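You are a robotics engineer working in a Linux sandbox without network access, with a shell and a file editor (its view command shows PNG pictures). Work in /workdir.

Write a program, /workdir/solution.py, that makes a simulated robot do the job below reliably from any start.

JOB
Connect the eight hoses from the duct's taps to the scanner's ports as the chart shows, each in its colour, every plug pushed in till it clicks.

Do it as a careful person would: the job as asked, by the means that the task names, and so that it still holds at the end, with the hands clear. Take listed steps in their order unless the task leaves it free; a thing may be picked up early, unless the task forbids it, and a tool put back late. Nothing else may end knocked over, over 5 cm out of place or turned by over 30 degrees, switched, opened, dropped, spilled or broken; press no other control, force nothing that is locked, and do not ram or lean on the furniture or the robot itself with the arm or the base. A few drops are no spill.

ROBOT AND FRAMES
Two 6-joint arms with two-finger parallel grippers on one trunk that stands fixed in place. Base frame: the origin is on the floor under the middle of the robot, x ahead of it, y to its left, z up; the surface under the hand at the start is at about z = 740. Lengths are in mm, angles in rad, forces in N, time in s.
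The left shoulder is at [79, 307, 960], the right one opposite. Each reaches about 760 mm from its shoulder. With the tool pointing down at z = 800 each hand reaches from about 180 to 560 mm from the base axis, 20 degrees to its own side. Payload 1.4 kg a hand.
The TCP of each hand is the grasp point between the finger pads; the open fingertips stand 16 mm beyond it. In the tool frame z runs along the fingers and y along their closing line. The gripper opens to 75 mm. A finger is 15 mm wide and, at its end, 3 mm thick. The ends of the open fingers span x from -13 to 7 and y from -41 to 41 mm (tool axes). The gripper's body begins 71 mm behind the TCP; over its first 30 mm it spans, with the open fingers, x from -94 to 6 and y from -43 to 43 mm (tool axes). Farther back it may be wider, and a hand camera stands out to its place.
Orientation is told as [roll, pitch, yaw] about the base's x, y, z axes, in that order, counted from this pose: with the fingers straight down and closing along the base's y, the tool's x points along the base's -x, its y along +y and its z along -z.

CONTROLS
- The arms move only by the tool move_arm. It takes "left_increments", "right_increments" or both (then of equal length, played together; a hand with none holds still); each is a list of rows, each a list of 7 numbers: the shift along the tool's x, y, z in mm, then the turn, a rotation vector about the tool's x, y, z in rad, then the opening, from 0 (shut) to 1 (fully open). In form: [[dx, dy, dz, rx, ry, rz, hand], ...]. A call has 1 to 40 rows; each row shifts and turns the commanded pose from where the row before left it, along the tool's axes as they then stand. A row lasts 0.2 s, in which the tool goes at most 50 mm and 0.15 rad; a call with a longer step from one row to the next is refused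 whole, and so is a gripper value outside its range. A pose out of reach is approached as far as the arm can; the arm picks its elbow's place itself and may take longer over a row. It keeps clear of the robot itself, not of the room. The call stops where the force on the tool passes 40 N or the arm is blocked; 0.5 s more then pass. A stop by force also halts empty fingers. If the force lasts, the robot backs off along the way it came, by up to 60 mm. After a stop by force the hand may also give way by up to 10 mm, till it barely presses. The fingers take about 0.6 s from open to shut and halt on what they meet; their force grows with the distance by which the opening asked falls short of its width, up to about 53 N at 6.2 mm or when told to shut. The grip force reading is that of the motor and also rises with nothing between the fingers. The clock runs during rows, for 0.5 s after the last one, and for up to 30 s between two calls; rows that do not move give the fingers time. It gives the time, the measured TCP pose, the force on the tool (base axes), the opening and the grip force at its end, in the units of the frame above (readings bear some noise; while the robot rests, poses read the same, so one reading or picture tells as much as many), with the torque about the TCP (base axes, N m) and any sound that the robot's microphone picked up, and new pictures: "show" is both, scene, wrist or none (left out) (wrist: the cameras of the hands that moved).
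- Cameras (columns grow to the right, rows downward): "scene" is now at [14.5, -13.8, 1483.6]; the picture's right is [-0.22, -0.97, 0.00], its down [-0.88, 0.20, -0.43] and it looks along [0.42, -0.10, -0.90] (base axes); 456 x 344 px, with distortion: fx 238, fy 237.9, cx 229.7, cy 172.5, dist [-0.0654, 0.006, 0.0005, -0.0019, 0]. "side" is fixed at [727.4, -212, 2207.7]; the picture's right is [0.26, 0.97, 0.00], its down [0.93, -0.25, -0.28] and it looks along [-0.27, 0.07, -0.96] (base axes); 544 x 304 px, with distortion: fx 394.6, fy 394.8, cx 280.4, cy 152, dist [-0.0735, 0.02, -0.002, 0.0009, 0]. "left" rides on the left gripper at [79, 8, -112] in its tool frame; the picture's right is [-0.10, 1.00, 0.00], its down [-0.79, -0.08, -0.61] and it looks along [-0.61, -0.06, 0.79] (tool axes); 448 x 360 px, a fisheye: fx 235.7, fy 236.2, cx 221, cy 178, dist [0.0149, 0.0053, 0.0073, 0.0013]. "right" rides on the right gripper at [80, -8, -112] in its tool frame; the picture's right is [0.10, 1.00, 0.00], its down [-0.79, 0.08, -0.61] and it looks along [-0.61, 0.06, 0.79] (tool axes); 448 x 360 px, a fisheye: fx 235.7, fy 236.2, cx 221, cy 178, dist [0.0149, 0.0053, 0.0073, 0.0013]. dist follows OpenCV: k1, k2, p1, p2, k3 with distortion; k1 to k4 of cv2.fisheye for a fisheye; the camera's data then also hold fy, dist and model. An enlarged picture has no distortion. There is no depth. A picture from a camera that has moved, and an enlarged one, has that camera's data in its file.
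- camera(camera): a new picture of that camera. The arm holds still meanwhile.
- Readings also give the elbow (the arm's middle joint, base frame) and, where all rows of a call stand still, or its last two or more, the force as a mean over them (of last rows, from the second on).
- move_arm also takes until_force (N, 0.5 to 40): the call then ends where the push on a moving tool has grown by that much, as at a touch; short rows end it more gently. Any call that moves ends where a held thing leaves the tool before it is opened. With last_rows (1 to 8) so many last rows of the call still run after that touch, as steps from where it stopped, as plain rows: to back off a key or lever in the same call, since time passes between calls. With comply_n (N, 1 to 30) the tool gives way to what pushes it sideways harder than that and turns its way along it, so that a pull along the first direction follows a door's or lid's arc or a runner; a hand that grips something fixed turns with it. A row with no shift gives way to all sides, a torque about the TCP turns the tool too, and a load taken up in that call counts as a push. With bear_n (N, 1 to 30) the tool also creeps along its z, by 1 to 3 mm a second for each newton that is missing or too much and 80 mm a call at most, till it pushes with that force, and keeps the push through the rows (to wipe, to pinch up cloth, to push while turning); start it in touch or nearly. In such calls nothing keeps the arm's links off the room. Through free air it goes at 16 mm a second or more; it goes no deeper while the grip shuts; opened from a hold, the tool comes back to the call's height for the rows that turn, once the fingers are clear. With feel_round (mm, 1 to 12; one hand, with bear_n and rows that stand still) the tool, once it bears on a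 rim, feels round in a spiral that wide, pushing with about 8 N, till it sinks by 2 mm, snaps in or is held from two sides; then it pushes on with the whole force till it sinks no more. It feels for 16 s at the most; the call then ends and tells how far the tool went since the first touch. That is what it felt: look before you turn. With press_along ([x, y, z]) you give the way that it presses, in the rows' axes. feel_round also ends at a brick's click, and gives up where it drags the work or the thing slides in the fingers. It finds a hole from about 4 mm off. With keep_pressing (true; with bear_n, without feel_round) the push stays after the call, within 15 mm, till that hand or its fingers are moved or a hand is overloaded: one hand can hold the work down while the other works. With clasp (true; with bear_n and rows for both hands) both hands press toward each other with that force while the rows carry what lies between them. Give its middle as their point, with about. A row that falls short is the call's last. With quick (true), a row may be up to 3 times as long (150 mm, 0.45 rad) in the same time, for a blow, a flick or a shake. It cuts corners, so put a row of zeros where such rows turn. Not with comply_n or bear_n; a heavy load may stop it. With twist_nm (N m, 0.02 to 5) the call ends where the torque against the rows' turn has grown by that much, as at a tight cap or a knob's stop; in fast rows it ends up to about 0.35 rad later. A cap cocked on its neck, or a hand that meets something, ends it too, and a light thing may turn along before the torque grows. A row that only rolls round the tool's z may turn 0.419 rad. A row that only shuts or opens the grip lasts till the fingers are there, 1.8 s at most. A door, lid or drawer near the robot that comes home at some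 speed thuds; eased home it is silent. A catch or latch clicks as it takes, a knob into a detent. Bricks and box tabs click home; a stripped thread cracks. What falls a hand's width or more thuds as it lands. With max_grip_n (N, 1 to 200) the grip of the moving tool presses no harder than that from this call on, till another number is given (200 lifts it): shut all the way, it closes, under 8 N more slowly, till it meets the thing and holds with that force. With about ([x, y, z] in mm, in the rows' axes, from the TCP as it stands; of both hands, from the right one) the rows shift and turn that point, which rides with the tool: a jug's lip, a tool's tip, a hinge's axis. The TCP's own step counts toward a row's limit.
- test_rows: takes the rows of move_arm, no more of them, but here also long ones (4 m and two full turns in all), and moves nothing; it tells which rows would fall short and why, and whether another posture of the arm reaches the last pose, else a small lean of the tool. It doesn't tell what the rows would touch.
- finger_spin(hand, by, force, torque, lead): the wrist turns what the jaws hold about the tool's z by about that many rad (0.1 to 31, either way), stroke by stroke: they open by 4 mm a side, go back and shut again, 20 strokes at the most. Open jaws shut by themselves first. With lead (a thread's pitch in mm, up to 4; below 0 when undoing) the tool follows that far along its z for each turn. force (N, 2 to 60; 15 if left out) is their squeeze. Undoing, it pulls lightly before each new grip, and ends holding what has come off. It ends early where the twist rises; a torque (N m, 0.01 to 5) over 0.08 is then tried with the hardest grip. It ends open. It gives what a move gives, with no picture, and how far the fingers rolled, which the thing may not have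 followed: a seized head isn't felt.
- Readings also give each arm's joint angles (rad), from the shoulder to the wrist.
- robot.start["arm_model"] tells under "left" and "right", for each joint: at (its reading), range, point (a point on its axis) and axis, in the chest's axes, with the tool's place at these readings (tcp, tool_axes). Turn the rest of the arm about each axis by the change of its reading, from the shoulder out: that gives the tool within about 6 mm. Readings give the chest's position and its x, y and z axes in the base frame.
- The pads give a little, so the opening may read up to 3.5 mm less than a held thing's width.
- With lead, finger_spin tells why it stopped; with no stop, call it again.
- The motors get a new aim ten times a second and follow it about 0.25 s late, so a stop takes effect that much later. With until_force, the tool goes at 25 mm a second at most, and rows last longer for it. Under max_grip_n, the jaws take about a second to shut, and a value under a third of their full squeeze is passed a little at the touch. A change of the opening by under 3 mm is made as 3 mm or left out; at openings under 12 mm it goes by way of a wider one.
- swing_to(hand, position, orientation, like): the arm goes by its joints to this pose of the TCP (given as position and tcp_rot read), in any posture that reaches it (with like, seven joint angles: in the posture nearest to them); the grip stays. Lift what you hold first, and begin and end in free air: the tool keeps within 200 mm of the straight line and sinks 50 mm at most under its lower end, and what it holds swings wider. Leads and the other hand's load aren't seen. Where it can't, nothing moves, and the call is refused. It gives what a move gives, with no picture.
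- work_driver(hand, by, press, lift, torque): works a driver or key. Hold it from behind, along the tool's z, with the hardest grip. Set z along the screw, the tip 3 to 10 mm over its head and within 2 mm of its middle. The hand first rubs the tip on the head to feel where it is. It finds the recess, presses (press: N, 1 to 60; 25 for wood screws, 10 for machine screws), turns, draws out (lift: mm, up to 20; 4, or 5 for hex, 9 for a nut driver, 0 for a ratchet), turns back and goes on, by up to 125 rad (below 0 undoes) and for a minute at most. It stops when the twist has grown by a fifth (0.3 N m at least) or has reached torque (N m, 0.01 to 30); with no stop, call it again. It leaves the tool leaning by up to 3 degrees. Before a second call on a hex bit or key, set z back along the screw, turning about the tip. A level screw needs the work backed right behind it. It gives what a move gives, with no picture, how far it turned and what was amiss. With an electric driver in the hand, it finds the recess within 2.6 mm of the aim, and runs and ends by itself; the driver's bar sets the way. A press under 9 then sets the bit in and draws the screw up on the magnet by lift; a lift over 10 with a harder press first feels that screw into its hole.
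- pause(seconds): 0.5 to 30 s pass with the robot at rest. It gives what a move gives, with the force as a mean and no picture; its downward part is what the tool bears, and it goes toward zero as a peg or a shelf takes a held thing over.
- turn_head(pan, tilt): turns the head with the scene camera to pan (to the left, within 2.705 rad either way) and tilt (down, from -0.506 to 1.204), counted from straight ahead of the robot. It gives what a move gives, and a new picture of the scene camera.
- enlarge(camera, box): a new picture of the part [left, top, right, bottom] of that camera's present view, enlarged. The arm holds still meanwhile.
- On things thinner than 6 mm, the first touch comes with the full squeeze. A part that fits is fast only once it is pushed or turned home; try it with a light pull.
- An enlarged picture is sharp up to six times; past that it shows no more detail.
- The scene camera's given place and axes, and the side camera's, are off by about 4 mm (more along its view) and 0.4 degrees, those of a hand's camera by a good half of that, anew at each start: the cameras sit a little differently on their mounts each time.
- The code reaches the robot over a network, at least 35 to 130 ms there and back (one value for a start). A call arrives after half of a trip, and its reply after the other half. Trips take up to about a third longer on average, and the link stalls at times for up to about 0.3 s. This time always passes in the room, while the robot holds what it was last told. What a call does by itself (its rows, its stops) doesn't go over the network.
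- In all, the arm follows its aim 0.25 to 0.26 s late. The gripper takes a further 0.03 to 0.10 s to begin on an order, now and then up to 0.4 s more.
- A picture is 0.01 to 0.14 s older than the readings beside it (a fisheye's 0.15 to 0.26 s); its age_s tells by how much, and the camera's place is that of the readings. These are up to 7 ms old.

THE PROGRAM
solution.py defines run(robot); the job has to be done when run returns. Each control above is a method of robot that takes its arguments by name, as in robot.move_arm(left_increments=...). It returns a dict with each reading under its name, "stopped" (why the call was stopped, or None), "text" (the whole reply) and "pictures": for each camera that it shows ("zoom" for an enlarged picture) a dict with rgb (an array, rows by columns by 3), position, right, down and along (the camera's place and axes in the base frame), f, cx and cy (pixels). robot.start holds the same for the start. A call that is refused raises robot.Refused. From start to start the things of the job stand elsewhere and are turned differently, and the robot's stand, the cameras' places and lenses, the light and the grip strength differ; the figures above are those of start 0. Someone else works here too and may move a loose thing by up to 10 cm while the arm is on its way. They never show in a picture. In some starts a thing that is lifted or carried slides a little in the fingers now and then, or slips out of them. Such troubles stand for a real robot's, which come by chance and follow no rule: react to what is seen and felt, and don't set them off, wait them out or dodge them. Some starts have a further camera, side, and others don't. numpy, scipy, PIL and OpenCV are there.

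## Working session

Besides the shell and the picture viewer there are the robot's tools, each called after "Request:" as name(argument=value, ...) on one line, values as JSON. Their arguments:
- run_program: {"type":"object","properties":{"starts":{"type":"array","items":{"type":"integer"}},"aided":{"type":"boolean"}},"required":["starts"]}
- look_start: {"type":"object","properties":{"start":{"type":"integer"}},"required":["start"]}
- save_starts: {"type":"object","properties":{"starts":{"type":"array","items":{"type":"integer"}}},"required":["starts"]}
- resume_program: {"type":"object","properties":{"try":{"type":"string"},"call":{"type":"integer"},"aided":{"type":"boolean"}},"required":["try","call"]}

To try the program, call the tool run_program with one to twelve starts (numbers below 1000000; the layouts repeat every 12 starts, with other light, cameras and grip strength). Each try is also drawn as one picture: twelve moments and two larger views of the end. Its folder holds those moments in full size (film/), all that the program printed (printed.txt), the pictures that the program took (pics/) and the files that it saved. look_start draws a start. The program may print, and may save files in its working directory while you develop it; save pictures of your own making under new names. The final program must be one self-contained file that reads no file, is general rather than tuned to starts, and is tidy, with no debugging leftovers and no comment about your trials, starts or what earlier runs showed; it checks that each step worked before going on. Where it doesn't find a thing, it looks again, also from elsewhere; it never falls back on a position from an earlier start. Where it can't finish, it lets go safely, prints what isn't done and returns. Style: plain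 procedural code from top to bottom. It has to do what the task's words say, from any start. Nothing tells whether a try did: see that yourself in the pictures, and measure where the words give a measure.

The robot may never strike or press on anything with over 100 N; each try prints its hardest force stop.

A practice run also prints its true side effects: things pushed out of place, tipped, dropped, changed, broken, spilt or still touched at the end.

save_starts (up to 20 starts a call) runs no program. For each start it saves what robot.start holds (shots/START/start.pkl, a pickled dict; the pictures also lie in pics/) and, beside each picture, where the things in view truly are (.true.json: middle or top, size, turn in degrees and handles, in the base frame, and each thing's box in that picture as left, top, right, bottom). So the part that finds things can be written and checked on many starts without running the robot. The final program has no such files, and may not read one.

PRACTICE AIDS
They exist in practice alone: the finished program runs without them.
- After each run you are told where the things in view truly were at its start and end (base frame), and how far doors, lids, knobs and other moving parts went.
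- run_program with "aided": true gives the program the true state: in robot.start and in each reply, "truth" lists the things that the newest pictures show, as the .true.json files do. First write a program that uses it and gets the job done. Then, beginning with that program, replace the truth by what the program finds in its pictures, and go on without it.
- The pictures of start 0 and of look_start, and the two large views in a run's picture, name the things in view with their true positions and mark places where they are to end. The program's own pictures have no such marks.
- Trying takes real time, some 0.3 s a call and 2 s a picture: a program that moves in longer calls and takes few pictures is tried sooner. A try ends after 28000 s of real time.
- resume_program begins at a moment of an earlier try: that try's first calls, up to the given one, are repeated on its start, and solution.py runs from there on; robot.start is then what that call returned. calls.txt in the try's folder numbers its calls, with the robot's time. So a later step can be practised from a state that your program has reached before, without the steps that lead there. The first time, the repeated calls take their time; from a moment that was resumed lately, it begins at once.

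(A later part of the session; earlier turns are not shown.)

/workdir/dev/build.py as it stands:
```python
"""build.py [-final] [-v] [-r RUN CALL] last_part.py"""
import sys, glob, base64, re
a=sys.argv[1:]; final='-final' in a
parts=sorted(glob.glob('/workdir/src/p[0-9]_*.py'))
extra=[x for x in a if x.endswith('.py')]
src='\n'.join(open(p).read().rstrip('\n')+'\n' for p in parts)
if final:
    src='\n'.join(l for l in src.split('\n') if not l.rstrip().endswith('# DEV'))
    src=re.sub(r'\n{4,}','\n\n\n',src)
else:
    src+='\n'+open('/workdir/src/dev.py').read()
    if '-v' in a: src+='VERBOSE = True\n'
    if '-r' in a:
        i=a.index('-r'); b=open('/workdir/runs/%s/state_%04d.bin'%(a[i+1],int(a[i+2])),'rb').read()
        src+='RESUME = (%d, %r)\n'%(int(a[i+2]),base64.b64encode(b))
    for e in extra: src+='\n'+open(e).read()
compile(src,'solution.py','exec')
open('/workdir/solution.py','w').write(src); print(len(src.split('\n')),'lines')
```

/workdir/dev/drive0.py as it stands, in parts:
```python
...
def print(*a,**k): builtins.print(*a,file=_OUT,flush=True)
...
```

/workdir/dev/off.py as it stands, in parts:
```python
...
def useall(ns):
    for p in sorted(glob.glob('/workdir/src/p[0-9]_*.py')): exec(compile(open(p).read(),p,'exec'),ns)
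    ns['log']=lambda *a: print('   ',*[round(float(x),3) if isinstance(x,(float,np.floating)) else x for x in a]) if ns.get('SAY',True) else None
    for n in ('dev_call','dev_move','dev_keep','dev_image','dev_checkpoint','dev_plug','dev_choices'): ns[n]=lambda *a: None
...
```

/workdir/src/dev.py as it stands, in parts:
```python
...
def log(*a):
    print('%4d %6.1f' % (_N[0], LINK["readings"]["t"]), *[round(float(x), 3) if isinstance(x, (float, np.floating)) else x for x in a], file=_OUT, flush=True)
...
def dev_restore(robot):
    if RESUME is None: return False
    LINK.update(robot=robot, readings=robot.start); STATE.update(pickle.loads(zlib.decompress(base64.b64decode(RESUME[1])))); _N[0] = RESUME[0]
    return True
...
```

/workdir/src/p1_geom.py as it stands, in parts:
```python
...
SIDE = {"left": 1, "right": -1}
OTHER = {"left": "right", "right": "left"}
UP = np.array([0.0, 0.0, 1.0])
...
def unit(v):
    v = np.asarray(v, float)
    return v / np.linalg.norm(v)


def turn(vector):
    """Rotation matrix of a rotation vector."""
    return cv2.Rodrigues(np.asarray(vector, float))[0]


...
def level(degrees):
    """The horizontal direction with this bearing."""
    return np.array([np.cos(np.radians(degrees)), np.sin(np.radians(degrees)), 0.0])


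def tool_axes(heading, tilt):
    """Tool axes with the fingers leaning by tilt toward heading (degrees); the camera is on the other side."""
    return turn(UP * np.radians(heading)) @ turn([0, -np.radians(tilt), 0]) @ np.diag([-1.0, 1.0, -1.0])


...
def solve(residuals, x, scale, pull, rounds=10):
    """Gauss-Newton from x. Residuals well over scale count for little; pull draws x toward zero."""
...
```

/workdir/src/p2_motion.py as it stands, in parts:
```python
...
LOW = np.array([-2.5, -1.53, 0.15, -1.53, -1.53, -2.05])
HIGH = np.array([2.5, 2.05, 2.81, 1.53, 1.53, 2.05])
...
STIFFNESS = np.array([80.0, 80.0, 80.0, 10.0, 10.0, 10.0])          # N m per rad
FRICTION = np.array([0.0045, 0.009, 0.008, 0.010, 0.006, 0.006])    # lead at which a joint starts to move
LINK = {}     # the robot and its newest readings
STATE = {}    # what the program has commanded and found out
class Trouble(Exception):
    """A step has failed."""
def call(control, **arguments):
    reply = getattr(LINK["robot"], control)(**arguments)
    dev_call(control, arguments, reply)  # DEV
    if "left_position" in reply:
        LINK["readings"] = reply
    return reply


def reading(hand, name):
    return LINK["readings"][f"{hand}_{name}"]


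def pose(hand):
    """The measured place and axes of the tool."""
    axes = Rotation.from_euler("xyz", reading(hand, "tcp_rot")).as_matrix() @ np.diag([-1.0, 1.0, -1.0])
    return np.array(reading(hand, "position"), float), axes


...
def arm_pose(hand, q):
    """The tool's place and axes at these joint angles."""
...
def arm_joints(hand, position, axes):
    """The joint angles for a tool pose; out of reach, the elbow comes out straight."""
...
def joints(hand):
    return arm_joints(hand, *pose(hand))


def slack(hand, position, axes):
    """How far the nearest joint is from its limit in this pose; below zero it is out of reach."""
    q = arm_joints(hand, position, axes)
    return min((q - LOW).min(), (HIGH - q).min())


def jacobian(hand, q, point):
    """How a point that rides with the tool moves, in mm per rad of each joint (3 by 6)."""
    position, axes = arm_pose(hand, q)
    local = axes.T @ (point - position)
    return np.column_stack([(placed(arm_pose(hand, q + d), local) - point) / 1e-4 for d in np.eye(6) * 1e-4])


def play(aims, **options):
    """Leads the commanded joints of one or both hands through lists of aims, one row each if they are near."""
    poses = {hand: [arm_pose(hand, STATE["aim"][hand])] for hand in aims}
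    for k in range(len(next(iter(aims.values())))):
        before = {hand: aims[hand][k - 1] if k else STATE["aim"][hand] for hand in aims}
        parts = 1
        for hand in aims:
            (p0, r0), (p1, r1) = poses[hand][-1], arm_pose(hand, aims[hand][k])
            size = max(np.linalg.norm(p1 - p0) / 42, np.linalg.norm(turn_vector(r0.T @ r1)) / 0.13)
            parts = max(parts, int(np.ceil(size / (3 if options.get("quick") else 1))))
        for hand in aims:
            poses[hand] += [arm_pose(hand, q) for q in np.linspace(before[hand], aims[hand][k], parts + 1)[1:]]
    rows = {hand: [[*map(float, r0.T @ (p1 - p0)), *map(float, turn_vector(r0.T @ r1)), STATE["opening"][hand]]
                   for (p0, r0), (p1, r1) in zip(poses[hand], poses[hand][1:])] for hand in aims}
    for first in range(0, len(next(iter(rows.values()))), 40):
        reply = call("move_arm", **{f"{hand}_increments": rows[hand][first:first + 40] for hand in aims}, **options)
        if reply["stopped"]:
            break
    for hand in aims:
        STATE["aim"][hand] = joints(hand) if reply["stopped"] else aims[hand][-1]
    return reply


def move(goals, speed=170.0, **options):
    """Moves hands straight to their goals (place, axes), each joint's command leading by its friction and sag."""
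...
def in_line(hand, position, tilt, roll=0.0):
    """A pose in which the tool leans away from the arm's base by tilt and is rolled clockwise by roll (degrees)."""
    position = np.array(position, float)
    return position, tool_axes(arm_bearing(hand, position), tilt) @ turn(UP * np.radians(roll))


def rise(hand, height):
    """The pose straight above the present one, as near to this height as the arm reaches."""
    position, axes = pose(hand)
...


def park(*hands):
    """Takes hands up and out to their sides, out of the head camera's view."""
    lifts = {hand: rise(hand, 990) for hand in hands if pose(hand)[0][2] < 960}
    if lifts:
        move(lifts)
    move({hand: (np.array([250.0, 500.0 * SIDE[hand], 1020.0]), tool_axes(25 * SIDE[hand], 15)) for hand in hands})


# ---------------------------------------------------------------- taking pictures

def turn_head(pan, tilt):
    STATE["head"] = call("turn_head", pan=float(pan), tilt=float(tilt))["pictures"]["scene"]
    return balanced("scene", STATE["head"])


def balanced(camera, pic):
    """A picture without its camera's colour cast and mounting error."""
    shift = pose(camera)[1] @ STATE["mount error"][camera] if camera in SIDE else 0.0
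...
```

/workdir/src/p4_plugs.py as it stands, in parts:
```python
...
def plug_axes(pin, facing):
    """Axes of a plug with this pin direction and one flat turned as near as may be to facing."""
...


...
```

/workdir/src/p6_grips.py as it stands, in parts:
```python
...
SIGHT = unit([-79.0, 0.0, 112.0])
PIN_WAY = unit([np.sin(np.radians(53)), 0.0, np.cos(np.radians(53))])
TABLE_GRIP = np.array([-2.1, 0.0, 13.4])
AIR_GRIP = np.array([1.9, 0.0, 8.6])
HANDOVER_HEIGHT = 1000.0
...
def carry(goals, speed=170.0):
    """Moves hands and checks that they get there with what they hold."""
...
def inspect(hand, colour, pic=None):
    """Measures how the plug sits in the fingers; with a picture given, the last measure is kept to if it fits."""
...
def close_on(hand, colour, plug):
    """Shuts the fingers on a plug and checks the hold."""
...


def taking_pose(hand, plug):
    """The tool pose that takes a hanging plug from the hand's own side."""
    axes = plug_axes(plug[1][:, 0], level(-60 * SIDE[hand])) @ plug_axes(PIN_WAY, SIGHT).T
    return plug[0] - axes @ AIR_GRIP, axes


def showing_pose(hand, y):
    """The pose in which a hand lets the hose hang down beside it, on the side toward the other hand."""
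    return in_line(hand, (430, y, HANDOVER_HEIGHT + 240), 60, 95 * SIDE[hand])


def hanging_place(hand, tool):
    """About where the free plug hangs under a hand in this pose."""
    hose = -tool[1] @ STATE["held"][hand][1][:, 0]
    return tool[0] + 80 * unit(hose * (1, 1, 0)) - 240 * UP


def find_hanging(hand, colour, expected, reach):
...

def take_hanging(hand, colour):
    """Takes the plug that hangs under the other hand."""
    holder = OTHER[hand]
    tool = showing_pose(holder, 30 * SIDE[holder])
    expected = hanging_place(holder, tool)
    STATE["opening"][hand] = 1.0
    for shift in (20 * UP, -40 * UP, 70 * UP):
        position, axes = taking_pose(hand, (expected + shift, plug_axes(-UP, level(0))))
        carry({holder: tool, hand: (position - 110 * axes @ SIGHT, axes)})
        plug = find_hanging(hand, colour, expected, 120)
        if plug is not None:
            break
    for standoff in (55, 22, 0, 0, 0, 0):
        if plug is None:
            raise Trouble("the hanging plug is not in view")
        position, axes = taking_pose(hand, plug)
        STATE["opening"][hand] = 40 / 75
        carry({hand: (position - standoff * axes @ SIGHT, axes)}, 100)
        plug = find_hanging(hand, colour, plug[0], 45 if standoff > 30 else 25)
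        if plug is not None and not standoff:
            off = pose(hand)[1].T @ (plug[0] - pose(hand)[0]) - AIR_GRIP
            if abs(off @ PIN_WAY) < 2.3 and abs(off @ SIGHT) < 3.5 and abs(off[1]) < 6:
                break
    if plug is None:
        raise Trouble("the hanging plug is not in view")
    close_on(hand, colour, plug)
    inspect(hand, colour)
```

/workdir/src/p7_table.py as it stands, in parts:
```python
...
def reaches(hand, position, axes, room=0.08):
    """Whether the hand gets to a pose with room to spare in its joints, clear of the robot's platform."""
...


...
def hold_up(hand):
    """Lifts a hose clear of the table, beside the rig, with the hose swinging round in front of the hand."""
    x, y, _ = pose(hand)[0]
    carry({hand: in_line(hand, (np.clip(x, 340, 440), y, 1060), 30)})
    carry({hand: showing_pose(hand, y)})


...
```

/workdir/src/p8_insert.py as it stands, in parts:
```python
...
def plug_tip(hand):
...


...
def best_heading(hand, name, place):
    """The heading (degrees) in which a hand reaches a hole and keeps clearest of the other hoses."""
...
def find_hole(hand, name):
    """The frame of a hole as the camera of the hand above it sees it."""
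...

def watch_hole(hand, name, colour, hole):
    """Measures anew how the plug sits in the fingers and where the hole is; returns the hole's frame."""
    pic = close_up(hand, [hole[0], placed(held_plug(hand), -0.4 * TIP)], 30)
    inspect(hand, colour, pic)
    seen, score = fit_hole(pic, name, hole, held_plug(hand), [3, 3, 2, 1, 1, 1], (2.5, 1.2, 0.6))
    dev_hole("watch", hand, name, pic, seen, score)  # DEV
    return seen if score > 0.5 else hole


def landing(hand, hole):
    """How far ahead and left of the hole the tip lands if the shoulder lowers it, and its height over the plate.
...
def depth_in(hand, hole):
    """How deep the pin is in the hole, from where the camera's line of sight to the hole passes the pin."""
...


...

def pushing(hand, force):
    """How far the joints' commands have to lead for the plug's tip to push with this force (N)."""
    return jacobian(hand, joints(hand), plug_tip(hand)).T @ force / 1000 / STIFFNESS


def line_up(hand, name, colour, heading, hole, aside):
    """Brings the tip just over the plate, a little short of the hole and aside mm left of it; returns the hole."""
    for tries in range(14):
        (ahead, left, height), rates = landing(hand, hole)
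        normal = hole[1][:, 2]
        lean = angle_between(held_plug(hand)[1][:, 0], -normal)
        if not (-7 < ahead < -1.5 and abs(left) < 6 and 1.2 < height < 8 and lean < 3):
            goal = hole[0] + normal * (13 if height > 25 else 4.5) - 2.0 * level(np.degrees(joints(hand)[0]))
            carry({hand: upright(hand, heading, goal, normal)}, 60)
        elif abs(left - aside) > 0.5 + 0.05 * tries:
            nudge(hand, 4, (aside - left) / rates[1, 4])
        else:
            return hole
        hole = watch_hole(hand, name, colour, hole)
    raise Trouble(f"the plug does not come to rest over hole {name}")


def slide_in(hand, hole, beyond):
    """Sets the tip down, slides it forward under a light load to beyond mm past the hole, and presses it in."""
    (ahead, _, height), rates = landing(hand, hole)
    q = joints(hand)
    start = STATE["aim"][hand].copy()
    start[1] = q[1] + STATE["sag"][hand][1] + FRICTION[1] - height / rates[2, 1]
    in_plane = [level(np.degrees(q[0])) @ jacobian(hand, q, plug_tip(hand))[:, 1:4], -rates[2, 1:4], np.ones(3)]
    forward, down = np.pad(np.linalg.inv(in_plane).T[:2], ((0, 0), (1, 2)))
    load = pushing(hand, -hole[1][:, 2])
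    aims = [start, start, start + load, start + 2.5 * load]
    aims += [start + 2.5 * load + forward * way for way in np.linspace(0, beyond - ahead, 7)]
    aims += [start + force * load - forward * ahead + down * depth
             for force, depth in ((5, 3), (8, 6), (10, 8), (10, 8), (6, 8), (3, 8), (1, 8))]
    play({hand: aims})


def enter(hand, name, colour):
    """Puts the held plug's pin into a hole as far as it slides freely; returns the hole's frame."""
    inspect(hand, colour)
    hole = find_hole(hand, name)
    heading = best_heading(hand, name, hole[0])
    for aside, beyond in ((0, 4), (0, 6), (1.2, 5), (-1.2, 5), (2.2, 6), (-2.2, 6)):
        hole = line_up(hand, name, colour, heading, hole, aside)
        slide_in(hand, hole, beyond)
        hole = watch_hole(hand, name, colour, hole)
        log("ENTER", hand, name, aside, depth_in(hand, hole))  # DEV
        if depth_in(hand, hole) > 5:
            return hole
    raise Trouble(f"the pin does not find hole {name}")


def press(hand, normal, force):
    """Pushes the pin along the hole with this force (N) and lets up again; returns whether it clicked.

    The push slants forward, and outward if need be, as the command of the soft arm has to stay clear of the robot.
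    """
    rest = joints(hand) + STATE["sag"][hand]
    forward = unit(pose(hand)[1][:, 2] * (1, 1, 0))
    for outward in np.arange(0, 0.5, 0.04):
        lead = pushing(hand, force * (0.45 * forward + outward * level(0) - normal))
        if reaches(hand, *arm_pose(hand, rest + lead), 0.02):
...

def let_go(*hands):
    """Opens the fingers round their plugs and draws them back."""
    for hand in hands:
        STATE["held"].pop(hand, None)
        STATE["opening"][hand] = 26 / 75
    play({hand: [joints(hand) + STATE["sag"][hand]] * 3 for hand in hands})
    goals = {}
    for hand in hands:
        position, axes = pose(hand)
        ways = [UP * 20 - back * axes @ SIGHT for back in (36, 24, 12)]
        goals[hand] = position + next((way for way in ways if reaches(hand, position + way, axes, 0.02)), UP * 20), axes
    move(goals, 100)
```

Request:
resume_program(try="019_start0", call=42)

```text
start 0: the program ran to its end; ended at 110 s after 40 calls; force stops 0; side effects: red test hose a is still touched; red test hose b is still touched; red test hose is still touched; picture: runs/021_start0/film.png
truly, at the start (base frame, mm): red test hose middle [361.0, 207.0, 744.0]; red hose plug middle [313.0, 116.0, 747.0], turned 165.0 degrees; red hose plug middle [354.0, 104.0, 747.0], turned 164.0 degrees; red test hose middle [519.0, 147.0, 744.0]; red hose plug middle [442.0, 79.0, 747.0], turned 143.0 degrees; red hose plug middle [476.0, 54.0, 747.0], turned 143.0 degrees; red test hose middle [452.0, 288.0, 744.0]; red hose plug middle [477.0, 189.0, 747.0], turned -153.0 degrees; red hose plug middle [516.0, 208.0, 747.0], turned -153.0 degrees; red test hose middle [552.0, 238.0, 745.0]; red hose plug middle [591.0, 142.0, 747.0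], turned -147.0 degrees; red hose plug middle [630.0, 171.0, 747.0], turned -143.0 degrees; blue test hose middle [347.0, -593.0, 744.0]; blue hose plug middle [300.0, -502.0, 747.0], turned 16.0 degrees; blue hose plug middle [340.0, -490.0, 747.0], turned 16.0 degrees; blue test hose middle [416.0, -480.0, 744.0]
truly, at the end (base frame, mm): red test hose middle [456.0, -69.0, 906.0]; red hose plug middle [387.0, -45.0, 795.0], turned 103.0 degrees; red hose plug middle [555.0, -96.0, 861.0], turned 45.0 degrees; red test hose middle [519.0, 147.0, 744.0]; red hose plug middle [442.0, 79.0, 747.0], turned 143.0 degrees; red hose plug middle [476.0, 54.0, 747.0], turned 143.0 degrees; red test hose middle [452.0, 288.0, 744.0]; red hose plug middle [477.0, 189.0, 747.0], turned -153.0 degrees; red hose plug middle [516.0, 208.0, 747.0], turned -153.0 degrees; red test hose middle [552.0, 238.0, 745.0]; red hose plug middle [591.0, 142.0, 747.0], turned -147.0 degrees; red hose plug middle [630.0, 171.0, 747.0], turned -143.0 degrees; blue test hose middle [347.0, -593.0, 744.0]; blue hose plug middle [300.0, -502.0, 747.0], turned 16.0 degrees; blue hose plug middle [340.0, -490.0, 747.0], turned 16.0 degrees; blue test hose middle [416.0, -480.0, 744.0]
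```

```bash
cd /workdir && grep -v "track\|held" runs/021_start0/out.txt | cut -c1-200
```

```text
  46   60.1 find l D s 0.98 ahead -12.0 left -14.6 h 70.4 view -5.0 -16.8 lean 1.7 off [16.3  9.1 -5.1] [ 1.6  0.1 -1.9]
  51   66.9   nudge 4 -21.5 got [ -4.1   1.    2.9  -6.9 -13.5   0.8]
  54   71.5 ENTER left D 0 7.461
  56   71.5 find r 2 s 0.98 ahead -34.1 left -12.9 h 44.7 view -21.6 -12.2 lean 5.3 off [ 7.1 24.  20.8] [ 4.8 -2.4 -2.5]
  62   81.7 ENTER right 2 0 7.87
  62   81.7 checkpoint
  63   83.4 left 8 0.3 lead [ -1.  58.  33. 102.   9.  -0.] dq [-0.  1.  2.  4.  3. -2.] F [ 2.2  0.3 -6.7] M [-0.02  0.05  0.04] None
  65   84.6   !! move_arm ['stopped in row 5 (left hand): the arm was blocked; the commanded pose is now the measured one']
  65   86.6 left 14 0.3 lead [ -2. 101.  58. 178.  17.  -0.] dq [ 2.  1.  1. -5. -3. -2.] F [ 3.7  0.  -4.2] M [-0.    0.14 -0.03] stopped in row 5 (left hand): the arm was blocked; the commanded pose
  67   87.6   !! move_arm ['stopped in row 6 (left hand): the arm was blocked; the commanded pose is now the measured one']
  67   89.8 left 18 0.3 lead [ -3. 130.  75. 230.  21.   0.] dq [  1.  -3.  22. -34.  -0.   1.] F [ 2.6 -0.2 -1.8] M [-0.01  0.08  0.  ] stopped in row 6 (left hand): the arm was blocked; the commande
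  69   90.8   !! move_arm ['stopped in row 6 (left hand): the arm was blocked; the commanded pose is now the measured one']
  69   93.1 left 14 0 lead [  3. 108.  74. 264.  24.   1.] dq [  1.  -4.  20. -29.   3.   0.] F [ 3.  -0.2 -3.1] M [-0.02  0.13  0.01] stopped in row 6 (left hand): the arm was blocked; the commanded 
  71   95.6 left 14 0.6 lead [-8. 95. 43. 97.  7. -0.] dq [ -3.   0.  16. -15.   5.  -2.] F [  6.9  -0.6 -12. ] M [0.03 0.21 0.04] None
  72   97.0 rest dq [ -0.  -2.   9. -13.   6.   0.] F [ 2.  -0.2 -0.2] M [-0.    0.16 -0.01]
  73   98.2 right 8 0.3 lead [ 2. 33. 16. 84.  2. -0.] dq [-3.  1. -0.  3.  5. -1.] F [-4.9 -0.1  2.1] M [-0.08  0.01  0.05] None
  75  100.7 right 14 0.3 lead [  3.  58.  28. 147.   5.  -1.] dq [-1.  4.  1.  4.  8. -4.] F [-3.3  0.2 -3.2] M [-0.05  0.04  0.01] None
  77  103.4 right 18 0.3 lead [  4.  75.  35. 189.   6.  -1.] dq [ 0.  4.  0. 13. 10. -7.] F [-4.   1.  -5.7] M [-0.09  0.   -0.01] None
  79  106.3 right 14 0 lead [  3.  67.  49. 232.   4.   0.] dq [ 0.  3. -2. 21. 13. -7.] F [-6.3 -0.6 -5.5] M [-0.02 -0.02  0.01] None
  81  108.9 right 14 0.6 lead [ 3. 49.  6. 60.  4. -1.] dq [-4.  1. -4. 12.  8. -1.] F [-3.4 -0.1 -0.1] M [-0.09 -0.03  0.02] None
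  82  109.8 rest dq [-4. -5. -5. 14.  4.  1.] F [-3.6  0.4  6.1] M [-0.07  0.06 -0.06]
```

```bash
cd /workdir && cat > dev/e16.py <<'E'
def run(robot):
    dev_restore(robot); colour='red'; holes={'left':'D','right':'2'}
    for h in SIDE:
        n=STATE['in'][h][1][:,2]; q0=joints(h); rest=q0+STATE['sag'][h]; fw=unit(pose(h)[1][:,2]*(1,1,0))
        for f in (18,22,26,30,34,38,44):
            lead=pushing(h,f*(0.35*fw-n)); L=np.linalg.norm(arm_pose(h,rest+lead)[0]-pose(h)[0]); a=min(50/L,.3); t=LINK['readings']['t']
            r=play({h:[rest+lead*s for s in (a,(1+a)/2,1,1,(1+a)/2,a,0.03,0.03)]},quick=True)
            log(h,f,'L',round(L),'dq',(1000*(joints(h)-q0)).round(0),'snap' in r['text'],r['stopped'],round(r['t']-t,1),reading(h,'grip_width'))
            if r['stopped'] or (f>30 and h=='right'): break
E
python3 dev/build.py -v -r 021_start0 62 dev/e16.py
```

```text
1386 lines
```

Request:
resume_program(try="021_start0", call=62)

```text
start 0: the program ran to its end; ended at 103 s after 10 calls; force stops 0; side effects: red test hose a is still touched; red test hose b is still touched; red test hose is still touched; picture: runs/022_start0/film.png
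truly, at the start (base frame, mm): red test hose middle [361.0, 207.0, 744.0]; red hose plug middle [313.0, 116.0, 747.0], turned 165.0 degrees; red hose plug middle [354.0, 104.0, 747.0], turned 164.0 degrees; red test hose middle [519.0, 147.0, 744.0]; red hose plug middle [442.0, 79.0, 747.0], turned 143.0 degrees; red hose plug middle [476.0, 54.0, 747.0], turned 143.0 degrees; red test hose middle [452.0, 288.0, 744.0]; red hose plug middle [477.0, 189.0, 747.0], turned -153.0 degrees; red hose plug middle [516.0, 208.0, 747.0], turned -153.0 degrees; red test hose middle [552.0, 238.0, 745.0]; red hose plug middle [591.0, 142.0, 747.0], turned -147.0 degrees; red hose plug middle [630.0, 171.0, 747.0], turned -143.0 degrees; blue test hose middle [347.0, -593.0, 744.0]; blue hose plug middle [300.0, -502.0, 747.0], turned 16.0 degrees; blue hose plug middle [340.0, -490.0, 747.0], turned 16.0 degrees; blue test hose middle [416.0, -480.0, 744.0]
truly, at the end (base frame, mm): red test hose middle [457.0, -68.0, 905.0]; red hose plug middle [387.0, -45.0, 794.0], turned 103.0 degrees; red hose plug middle [555.0, -96.0, 860.0], turned 44.0 degrees; red test hose middle [519.0, 147.0, 744.0]; red hose plug middle [442.0, 79.0, 747.0], turned 143.0 degrees; red hose plug middle [476.0, 54.0, 747.0], turned 143.0 degrees; red test hose middle [452.0, 288.0, 744.0]; red hose plug middle [477.0, 189.0, 747.0], turned -153.0 degrees; red hose plug middle [516.0, 208.0, 747.0], turned -153.0 degrees; red test hose middle [552.0, 238.0, 745.0]; red hose plug middle [591.0, 142.0, 747.0], turned -147.0 degrees; red hose plug middle [630.0, 171.0, 747.0], turned -143.0 degrees; blue test hose middle [347.0, -593.0, 744.0]; blue hose plug middle [300.0, -502.0, 747.0],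 turned 16.0 degrees; blue hose plug middle [340.0, -490.0, 747.0], turned 16.0 degrees; blue test hose middle [416.0, -480.0, 744.0]
```

```bash
cd /workdir && cat runs/022_start0/out.txt | cut -c1-200; cat runs/022_start0/printed.txt
```

```text
  63   84.0 left 18 L 153 dq [-1.  0.  1. -4.  3.  0.] False None 2.2 13.4
  64   86.2 left 22 L 186 dq [ 1.  0.  3. -7. -0.  0.] False None 2.2 13.4
  65   88.3 left 26 L 217 dq [  1.   1.   6. -12.   3.   3.] False None 2.1 13.4
  66   90.5 left 30 L 247 dq [ 1.  5. -3. -1. -1.  3.] False None 2.2 13.4
  67   90.5   !! move_arm ['stopped in row 6 (left hand): the arm was blocked; the commanded pose is now the measured one']
  67   92.1 left 34 L 276 dq [  0.  -2.  26. -38.   1.   2.] False stopped in row 6 (left hand): the arm was blocked; the commanded pose is now the measured one 1.6 13.4
  68   94.2 right 18 L 82 dq [-1. -4. -3.  9. -1. -1.] False None 2.1 13.0
  69   96.4 right 22 L 101 dq [-3. -4. -4. 11.  1.  0.] False None 2.2 13.0
  70   98.6 right 26 L 118 dq [-2. -5. -9. 22. -0.  1.] False None 2.2 13.0
  71  100.7 right 30 L 135 dq [-3. -5. -9. 22.  3.  4.] False None 2.1 13.0
  72  102.9 right 34 L 152 dq [ -0.  -3. -14.  30.   1.   3.] False None 2.2 13.0
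```

```bash
cd /workdir && python3 - <<'E'
s=open('/workdir/src/p2_motion.py').read()
s=s.replace('''    for hand in aims:
        STATE["aim"][hand] = joints(hand) if reply["stopped"] else aims[hand][-1]
''','''    if reply["stopped"]:
        STATE["aim"] = {hand: joints(hand) for hand in SIDE}
    else:
        STATE["aim"].update({hand: aims[hand][-1] for hand in aims})
''')
open('/workdir/src/p2_motion.py','w').write(s)
E
cat > dev/e16.py <<'E'
def run(robot):
    dev_restore(robot); colour='red'; holes={'left':'D','right':'2'}
    for h in ('right','left'):
        n=STATE['in'][h][1][:,2]; q0=joints(h); rest=q0+STATE['sag'][h]; fw=unit(pose(h)[1][:,2]*(1,1,0))
        J=jacobian(h,q0,plug_tip(h)); tilt=np.pad(np.linalg.solve([level(np.degrees(q0[0]))@J[:,1:4],J[2,1:4],np.ones(3)],[0,0,1]),(1,2))*np.radians(2.5)
        for f in (16,19,22,25,28,31,34,38):
            lead=pushing(h,f*(0.3*fw-n)); L=np.linalg.norm(arm_pose(h,rest+lead)[0]-pose(h)[0]); t=LINK['readings']['t']
            r=play({h:[rest+lead*0.5,rest+lead,*[rest+lead+tilt*s for s in (1,-1,1,-1,0)],rest+0.5*lead,rest+0.03*lead,rest+0.03*lead]},quick=True)
            log(h,f,'L',round(L),'dq',(1000*(joints(h)-q0)).round(0),'snap' in r['text'],r['stopped'] and r['stopped'][:20],round(r['t']-t,1),reading(h,'grip_width'),reading(h,'force'))
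            if 'snap' in r['text']: break
E
python3 dev/build.py -v -r 021_start0 62 dev/e16.py
```

```text
1389 lines
```

Request:
resume_program(try="021_start0", call=62)

```text
start 0: the program ran to its end; ended at 104 s after 9 calls; force stops 0; side effects: red test hose a is still touched; red test hose b is still touched; red test hose is still touched; picture: runs/023_start0/film.png
truly, at the start (base frame, mm): red test hose middle [361.0, 207.0, 744.0]; red hose plug middle [313.0, 116.0, 747.0], turned 165.0 degrees; red hose plug middle [354.0, 104.0, 747.0], turned 164.0 degrees; red test hose middle [519.0, 147.0, 744.0]; red hose plug middle [442.0, 79.0, 747.0], turned 143.0 degrees; red hose plug middle [476.0, 54.0, 747.0], turned 143.0 degrees; red test hose middle [452.0, 288.0, 744.0]; red hose plug middle [477.0, 189.0, 747.0], turned -153.0 degrees; red hose plug middle [516.0, 208.0, 747.0], turned -153.0 degrees; red test hose middle [552.0, 238.0, 745.0]; red hose plug middle [591.0, 142.0, 747.0], turned -147.0 degrees; red hose plug middle [630.0, 171.0, 747.0], turned -143.0 degrees; blue test hose middle [347.0, -593.0, 744.0]; blue hose plug middle [300.0, -502.0, 747.0], turned 16.0 degrees; blue hose plug middle [340.0, -490.0, 747.0], turned 16.0 degrees; blue test hose middle [416.0, -480.0, 744.0]
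truly, at the end (base frame, mm): red test hose middle [455.0, -68.0, 901.0]; red hose plug middle [387.0, -45.0, 791.0], turned 103.0 degrees; red hose plug middle [555.0, -95.0, 856.0], turned 46.0 degrees; red test hose middle [519.0, 147.0, 744.0]; red hose plug middle [442.0, 79.0, 747.0], turned 143.0 degrees; red hose plug middle [476.0, 54.0, 747.0], turned 143.0 degrees; red test hose middle [452.0, 288.0, 744.0]; red hose plug middle [477.0, 189.0, 747.0], turned -153.0 degrees; red hose plug middle [516.0, 208.0, 747.0], turned -153.0 degrees; red test hose middle [552.0, 238.0, 745.0]; red hose plug middle [591.0, 142.0, 747.0], turned -147.0 degrees; red hose plug middle [630.0, 171.0, 747.0], turned -143.0 degrees; blue test hose middle [347.0, -593.0, 744.0]; blue hose plug middle [300.0, -502.0, 747.0], turned 16.0 degrees; blue hose plug middle [340.0, -490.0, 747.0], turned 16.0 degrees; blue test hose middle [416.0, -480.0, 744.0]
```

```bash
cd /workdir && grep -v '!!' runs/023_start0/out.txt | cut -c1-200
```

```text
  63   84.4 right 16 L 79 dq [  1.   1.  11. -24.  -3.   1.] False None 2.6 13.0 [-1.9, -1.5, 0.9]
  64   86.9 right 19 L 95 dq [  0.   3.  10. -22.  -2.   2.] False None 2.5 13.0 [-0.6, -0.9, -0.2]
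  65   89.5 right 22 L 109 dq [  1.   4.   6. -17.   0.   4.] False None 2.6 13.0 [-1.4, -1.4, 2.3]
  66   92.1 right 25 L 123 dq [  3.  15.   3. -21.  -5.   4.] True None 2.6 13.0 [1.2, -0.3, -0.2]
  67   94.7 left 16 L 142 dq [  1.  -4.  16. -25.  -1.   3.] False None 2.6 13.4 [-3.5, 2.7, 0.8]
  68   97.2 left 19 L 169 dq [ -0.  -3.  18. -30.   2.   2.] False None 2.5 13.4 [-2.7, 3.1, 1.4]
  69   99.8 left 22 L 194 dq [ -1.  -2.  16. -27.   4.   3.] False None 2.6 13.2 [-3.9, 4.7, 3.2]
  70  102.4 left 25 L 218 dq [  1.  -2.  20. -32.   2.   2.] False None 2.6 13.2 [-3.0, 3.3, 2.1]
  71  104.2 left 28 L 242 dq [  0.   5.  26. -39.   3.  -1.] True stopped in row 7 (le 1.8 13.2 [-2.0, 2.0, 0.0]
```

```bash
cd /workdir && python3 - <<'E'
s=open('src/p8_insert.py').read()
a=s.index('def pushing'); b=s.index('def line_up')
s=s[:a]+'''def pushing(hand, force):
    """How far the joints' commands have to lead for the plug's tip to push with this force (N)."""
    return jacobian(hand, joints(hand), plug_tip(hand)).T @ force / 1000 / STIFFNESS


def planar_steps(hand):
    """The joint steps that take the tip 1 mm forward, 1 mm down, or pitch the hand about it by 1 degree."""
    q = joints(hand)
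    rates = jacobian(hand, q, plug_tip(hand))[:, 1:4]
    return np.pad(np.linalg.inv([level(np.degrees(q[0])) @ rates, -rates[2], np.degrees([1, 1, 1])]).T, ((0, 0), (1, 2)))


'''+s[b:]
a=s.index('def slide_in'); b=s.index('def let_go')
s=s[:a]+'''def slide_in(hand, hole, beyond):
    """Sets the tip down, slides it forward under a light load to beyond mm past the hole, and presses it in."""
    (ahead, _, height), rates = landing(hand, hole)
    forward, down, _ = planar_steps(hand)
    load = pushing(hand, -hole[1][:, 2])
    start = STATE["aim"][hand].copy()
    start[1] = joints(hand)[1] + STATE["sag"][hand][1] + FRICTION[1] - height / rates[2, 1]
    aims = [start, start, start + load, start + 2.5 * load]
    aims += [start + 2.5 * load + forward * way for way in np.linspace(0, beyond - ahead, 7)]
    aims += [start + force * load - forward * ahead + down * depth
             for force, depth in ((5, 3), (8, 6), (9, 8), (5, 8), (2, 8), (0.5, 8))]
    play({hand: aims})


def enter(hand, name, colour):
    """Puts the held plug's pin into a hole as far as it slides freely; returns the hole's frame."""
    inspect(hand, colour)
    hole = find_hole(hand, name)
    heading = best_heading(hand, name, hole[0])
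    for aside, beyond in ((0, 3), (0, 6), (1.2, 4), (-1.2, 4), (2.2, 5), (-2.2, 5)):
        hole = line_up(hand, name, colour, heading, hole, aside)
        slide_in(hand, hole, beyond)
        hole = watch_hole(hand, name, colour, hole, 0.3)
        log("ENTER", hand, name, aside, depth_in(hand, hole))  # DEV
        if depth_in(hand, hole) > 5:
            return hole
    raise Trouble(f"the pin does not find hole {name}")


def press(hand, normal, force):
    """Pushes the pin along the hole with this force (N), rocking it a little; returns whether it clicked.

    The push slants forward, and outward if need be, as the command of the soft arm has to stay clear of the robot.
    """
    rest = joints(hand) + STATE["sag"][hand]
    forward = unit(pose(hand)[1][:, 2] * (1, 1, 0))
    for extra in np.arange(0, 0.45, 0.03):
        lead = pushing(hand, force * ((0.3 + 0.6 * extra) * forward + 0.7 * extra * level(0) - normal))
        if reaches(hand, *arm_pose(hand, rest + lead), 0.02):
            break
    rock = 2.5 * planar_steps(hand)[2]
    leads = [lead / 2, lead, lead + rock, lead - rock, lead + rock, lead - rock, lead / 2, lead / 30, lead / 30]
    log("  press", force, "extra", extra)  # DEV
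    return "snap" in play({hand: [np.clip(rest + lead, LOW, HIGH) for lead in leads]}, quick=True)["text"]


def seat(hand, name, colour, hole):
    """Pushes an entered plug till it clicks."""
    for force in (27, 32, 38, 44, 50, 50):
        if depth_in(hand, hole) > 11.8 or press(hand, hole[1][:, 2], force):
            log("SEAT", hand, name, force)  # DEV
            return
        hole = watch_hole(hand, name, colour, hole, 0.3)
    raise Trouble(f"the plug does not click into hole {name}")


'''+s[b:]
s=s.replace("def watch_hole(hand, name, colour, hole):","def watch_hole(hand, name, colour, hole, depth_spread=2.0):").replace("[3, 3, 2, 1, 1, 1]","[3, 3, depth_spread, 1, 1, 1]")
s=s.replace("-7 < ahead < -1.5","-8 < ahead < -1.8").replace("- 2.0 * level(","- 2.7 * level(")
s=s.replace('''    for hand in hands:
        position, axes = pose(hand)
        ways''','''    for hand in hands:
        STATE["aim"][hand] = joints(hand) + STATE["sag"][hand]
        position, axes = pose(hand)
        ways''')
open('src/p8_insert.py','w').write(s)

s=open('src/p2_motion.py').read()
a=s.index('def park'); b=s.index('# ---------------------------------------------------------------- taking')
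s=s[:a]+'''def park(*hands):
    """Takes hands up and out to their sides, out of the head camera's view, and gives them a known command."""
    homes = {hand: (np.array([250.0, 500.0 * SIDE[hand], 1020.0]), tool_axes(25 * SIDE[hand], 15)) for hand in hands}
    homes = {hand: home for hand, home in homes.items() if np.linalg.norm(home[0] - pose(hand)[0]) > 20}
    lifts = {hand: rise(hand, 1010) for hand in homes if pose(hand)[0][2] < 980}
    for goals in (lifts, homes):
        if goals:
            move(goals, 220)
    for hand, (position, axes) in homes.items():
        angles = Rotation.from_matrix(axes @ np.diag([-1.0, 1.0, -1.0])).as_euler("xyz")
        call("swing_to", hand=hand, position=position.tolist(), orientation=angles.tolist())
        STATE["aim"][hand] = arm_joints(hand, position, axes)
        STATE["sag"][hand] = np.zeros(6)
        log("  parked", hand, np.round(1000 * (STATE["aim"][hand] - joints(hand))))  # DEV


'''+s[b:]
open('src/p2_motion.py','w').write(s)

s=open('src/p6_grips.py').read()
s=s.replace("np.radians(53)), 0.0, np.cos(np.radians(53))","np.radians(54)), 0.0, np.cos(np.radians(54))").replace("AIR_GRIP = np.array([1.9, 0.0, 8.6])","AIR_GRIP = np.array([0.4, 0.0, 11.0])")
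s=s.replace("level(-60 * SIDE[hand])","level(-68 * SIDE[hand])")
a=s.index('def showing_pose'); b=s.index('def hanging_place')
s=s[:a]+'''def showing_pose(hand, y):
    """The pose in which a hand, rolled on its side, lets the hose hang down beside it toward the robot."""
    return (np.array([460.0, y, HANDOVER_HEIGHT + 240]),
            tool_axes(-72 * SIDE[hand], 66) @ turn(UP * np.radians(90 * SIDE[hand])))


'''+s[b:]
s=s.replace("tool[0] + 80 * unit","tool[0] + 95 * unit")
a=s.index('def take_hanging')
s=s[:a]+'''def take_hanging(hand, colour):
    """Takes the plug that hangs under the other hand."""
    holder = OTHER[hand]
    tool = showing_pose(holder, 20 * SIDE[holder])
    expected = hanging_place(holder, tool)
    STATE["opening"][hand] = 1.0
    for shift in (20 * UP, -40 * UP, 70 * UP):
        position, axes = taking_pose(hand, (expected + shift, plug_axes(-UP, level(0))))
        carry({holder: tool, hand: (position - 120 * axes @ SIGHT, axes)})
        call("pause", seconds=1.5)
        plug = find_hanging(hand, colour, expected, 120)
        if plug is not None:
            log("  hangs at", (plug[0] - expected).round())  # DEV
            plug = plug[0], plug_axes(-UP, level(0))
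            break
    for standoff in (60, 24, 0, 0, 0, 0):
        if plug is None:
            raise Trouble("the hanging plug is not in view")
        position, axes = taking_pose(hand, plug)
        STATE["opening"][hand] = 40 / 75
        carry({hand: (position - standoff * axes @ SIGHT, axes)}, 100)
        plug = (standoff < 30 and find_hanging(hand, colour, plug[0], 25)) or find_hanging(hand, colour, plug[0], 70)
        if plug is not None and not standoff:
            off = pose(hand)[1].T @ (plug[0] - pose(hand)[0]) - AIR_GRIP
            if abs(off @ PIN_WAY) < 2.3 and -6 < off @ SIGHT < 3.5 and abs(off[1]) < 6:
                break
    else:
        raise Trouble("the hanging plug does not come between the fingers")
    close_on(hand, colour, plug)
    inspect(hand, colour)
'''
open('src/p6_grips.py','w').write(s)
s=open('src/p7_table.py').read()
s=s.replace("carry({hand: showing_pose(hand, y)})","carry({hand: in_line(hand, (430, y, HANDOVER_HEIGHT + 240), 60, 90 * SIDE[hand])})")
open('src/p7_table.py','w').write(s)
E
cat > dev/o9.py <<'E'
from off import *
ns={}; useall(ns); globals().update(ns)
STATE['held']={h:(TABLE_GRIP,plug_axes(PIN_WAY,SIGHT)) for h in SIDE}
print(AIR_GRIP@PIN_WAY,AIR_GRIP@SIGHT,TABLE_GRIP@PIN_WAY,TABLE_GRIP@SIGHT)
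for y in (-100,20,100,200):
  t=showing_pose('left',y); e=hanging_place('left',t); print(arm_joints('left',*t),slack('left',*t),e,t[1]@PIN_WAY, slack('right',*taking_pose('right',(e,plug_axes(-UP,level(0))))))
E
cd dev; python3 o9.py; cd ..; python3 dev/build.py
```

```text
6.789244572967183 8.758311494169755 6.17738669253175 12.160511302343162
[-0.71  0.48  0.47  0.86 -0.49 -1.81] 0.23814933402565486 [ 368.49  -74.5  1000.  ] [ 0.94 -0.26 -0.24] 0.9308362256815077
[-0.45  0.17  0.87  0.87 -0.72 -1.97] 0.07555086039023506 [ 368.49   45.5  1000.  ] [ 0.94 -0.26 -0.24] 1.165057301591057
[-0.22  0.11  0.9   1.04 -0.91 -2.17] -0.12473664463264189 [ 368.49  125.5  1000.  ] [ 0.94 -0.26 -0.24] 1.201956307924035
[ 0.1   0.25  0.64  1.56 -1.1  -2.65] -0.5984184110159543 [ 368.49  225.5  1000.  ] [ 0.94 -0.26 -0.24] 0.693441698950017
1393 lines
```

```bash
cd /workdir && sed -i 's/tool_axes(-72 \* SIDE\[hand\], 66)/tool_axes(-72 * SIDE[hand], 82)/' src/p6_grips.py && cd dev; python3 o9.py; cd ..; python3 dev/build.py
```

```text
6.789244572967183 8.758311494169755 6.17738669253175 12.160511302343162
[-0.7   0.24  1.1   0.16 -0.55 -1.66] 0.39214441590311155 [ 369.51  -71.06 1000.  ] [ 0.95 -0.3  -0.08] 0.937419442794765
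[-0.42 -0.01  1.36  0.18 -0.83 -1.72] 0.32599197181947326 [ 369.51   48.94 1000.  ] [ 0.95 -0.3  -0.08] 1.1691250878269046
[-0.18 -0.09  1.41  0.29 -1.06 -1.82] 0.2283301383585039 [ 369.51  128.94 1000.  ] [ 0.95 -0.3  -0.08] 1.1851350555627738
[ 0.14 -0.02  1.24  0.79 -1.35 -2.24] -0.18753713569934627 [ 369.51  228.94 1000.  ] [ 0.95 -0.3  -0.08] 0.6643152073794207
1393 lines
```

Request:
run_program(starts=[0,3,8], aided=true)

```text
start 0: the program ran to its end; ended at 160 s after 114 calls; force stops 0; side effects: red test hose a is still touched; red test hose is still touched; picture: runs/024_start0/film.png
truly, at the start (base frame, mm): red test hose middle [361.0, 207.0, 744.0]; red hose plug middle [313.0, 116.0, 747.0], turned 165.0 degrees; red hose plug middle [354.0, 104.0, 747.0], turned 164.0 degrees; red test hose middle [519.0, 147.0, 744.0]; red hose plug middle [442.0, 79.0, 747.0], turned 143.0 degrees; red hose plug middle [476.0, 54.0, 747.0], turned 143.0 degrees; red test hose middle [452.0, 288.0, 744.0]; red hose plug middle [477.0, 189.0, 747.0], turned -153.0 degrees; red hose plug middle [516.0, 208.0, 747.0], turned -153.0 degrees; red test hose middle [552.0, 238.0, 745.0]; red hose plug middle [591.0, 142.0, 747.0], turned -147.0 degrees; red hose plug middle [630.0, 171.0, 747.0], turned -143.0 degrees; blue test hose middle [347.0, -593.0, 744.0]; blue hose plug middle [300.0, -502.0, 747.0], turned 16.0 degrees; blue hose plug middle [340.0, -490.0, 747.0], turned 16.0 degrees; blue test hose middle [416.0, -480.0, 744.0]
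truly, at the end (base frame, mm): red test hose middle [468.0, -63.0, 897.0]; red hose plug middle [387.0, -45.0, 790.0], turned 39.0 degrees; red hose plug middle [555.0, -95.0, 856.0], turned 45.0 degrees; red test hose middle [361.0, 26.0, 1143.0]; red hose plug middle [458.0, 5.0, 1241.0], turned -52.0 degrees; red hose plug middle [383.0, 30.0, 983.0], turned -19.0 degrees; red test hose middle [451.0, 289.0, 744.0]; red hose plug middle [470.0, 186.0, 747.0], turned -156.0 degrees; red hose plug middle [521.0, 210.0, 747.0], turned -149.0 degrees; red test hose middle [548.0, 236.0, 744.0]; red hose plug middle [587.0, 140.0, 747.0], turned -144.0 degrees; red hose plug middle [630.0, 171.0, 747.0], turned -142.0 degrees; blue test hose middle [347.0, -593.0, 744.0]; blue hose plug middle [300.0, -502.0, 747.0], turned 16.0 degrees; blue hose plug middle [340.0, -490.0, 747.0], turned 16.0 degrees; blue test hose middle [416.0, -480.0, 744.0]
('C', '5', 'red') the hanging plug does not come between the fingers
1 done

start 3: the program ran to its end; ended at 170 s after 152 calls; force stops 0; side effects: red test hose a is still touched; red test hose is still touched; picture: runs/024_start3/film.png
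truly, at the start (base frame, mm): red test hose middle [278.0, 264.0, 744.0]; red hose plug middle [293.0, 163.0, 747.0], turned -159.0 degrees; red hose plug middle [332.0, 177.0, 747.0], turned -160.0 degrees; red test hose middle [415.0, 199.0, 744.0]; red hose plug middle [451.0, 103.0, 747.0], turned -147.0 degrees; red hose plug middle [486.0, 125.0, 747.0], turned -147.0 degrees; red test hose middle [495.0, 337.0, 744.0]; red hose plug middle [464.0, 240.0, 747.0], turned 175.0 degrees; red hose plug middle [506.0, 234.0, 747.0], turned 175.0 degrees; red test hose middle [563.0, 312.0, 744.0]; red hose plug middle [563.0, 211.0, 747.0], turned -169.0 degrees; red hose plug middle [593.0, 215.0, 747.0], turned -174.0 degrees; blue test hose middle [344.0, -445.0, 744.0]; blue hose plug middle [299.0, -353.0, 747.0], turned 14.0 degrees; blue hose plug middle [340.0, -343.0, 747.0], turned 14.0 degrees; blue test hose middle [460.0, -414.0, 744.0]
truly, at the end (base frame, mm): red test hose middle [440.0, -38.0, 891.0]; red hose plug middle [387.0, 5.0, 795.0], turned 44.0 degrees; red hose plug middle [534.0, -122.0, 847.0], turned -116.0 degrees; red test hose middle [415.0, 199.0, 744.0]; red hose plug middle [451.0, 103.0, 747.0], turned -147.0 degrees; red hose plug middle [486.0, 125.0, 747.0], turned -147.0 degrees; red test hose middle [495.0, 337.0, 744.0]; red hose plug middle [464.0, 240.0, 747.0], turned 175.0 degrees; red hose plug middle [506.0, 234.0, 747.0], turned 175.0 degrees; red test hose middle [563.0, 312.0, 744.0]; blue test hose middle [344.0, -445.0, 744.0]; blue hose plug middle [299.0, -353.0, 747.0], turned 14.0 degrees; blue hose plug middle [340.0, -343.0, 747.0], turned 14.0 degrees; blue test hose middle [460.0, -414.0, 744.0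]; blue hose plug middle [389.0, -340.0, 747.0], turned 32.0 degrees; blue hose plug middle [425.0, -318.0, 747.0], turned 32.0 degrees
('D', '2', 'red') the plug does not show between the fingers
0 done

start 8: the program ran to its end; ended at 58 s after 45 calls; force stops 0; side effects: red test hose a is still touched; red test hose is still touched; picture: runs/024_start8/film.png
truly, at the start (base frame, mm): red test hose middle [343.0, 269.0, 744.0]; red hose plug middle [354.0, 166.0, 747.0], turned -161.0 degrees; red hose plug middle [394.0, 180.0, 747.0], turned -162.0 degrees; red test hose middle [275.0, 331.0, 744.0]; red hose plug middle [233.0, 238.0, 747.0], turned 167.0 degrees; red hose plug middle [272.0, 227.0, 747.0], turned 169.0 degrees; red test hose middle [425.0, 356.0, 744.0]; red hose plug middle [390.0, 259.0, 747.0], turned 172.0 degrees; red hose plug middle [432.0, 254.0, 747.0], turned 172.0 degrees; red test hose middle [530.0, 309.0, 744.0]; red hose plug middle [538.0, 206.0, 747.0], turned -163.0 degrees; red hose plug middle [578.0, 218.0, 747.0], turned -163.0 degrees; blue test hose middle [189.0, -433.0, 744.0]; blue hose plug middle [189.0, -331.0, 747.0], turned -12.0 degrees; blue hose plug middle [230.0, -339.0, 747.0], turned -12.0 degrees; blue test hose middle [293.0, -434.0, 744.0]
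truly, at the end (base frame, mm): red test hose middle [378.0, 14.0, 1139.0]; red hose plug middle [470.0, 2.0, 1224.0], turned -49.0 degrees; red hose plug middle [416.0, 26.0, 987.0], turned -9.0 degrees; red test hose middle [275.0, 331.0, 744.0]; red hose plug middle [233.0, 238.0, 747.0], turned 167.0 degrees; red hose plug middle [272.0, 227.0, 747.0], turned 169.0 degrees; red test hose middle [425.0, 356.0, 744.0]; red hose plug middle [390.0, 259.0, 747.0], turned 172.0 degrees; red hose plug middle [432.0, 254.0, 747.0], turned 172.0 degrees; red test hose middle [530.0, 309.0, 744.0]; red hose plug middle [538.0, 206.0, 747.0], turned -163.0 degrees; red hose plug middle [578.0, 218.0, 747.0], turned -163.0 degrees; blue test hose middle [189.0, -433.0, 744.0]; blue hose plug middle [189.0, -331.0, 747.0], turned -12.0 degrees; blue hose plug middle [230.0, -339.0, 747.0], turned -12.0 degrees; blue test hose middle [293.0, -434.0, 744.0]
('D', '2', 'red') the hanging plug does not come between the fingers
0 done
```

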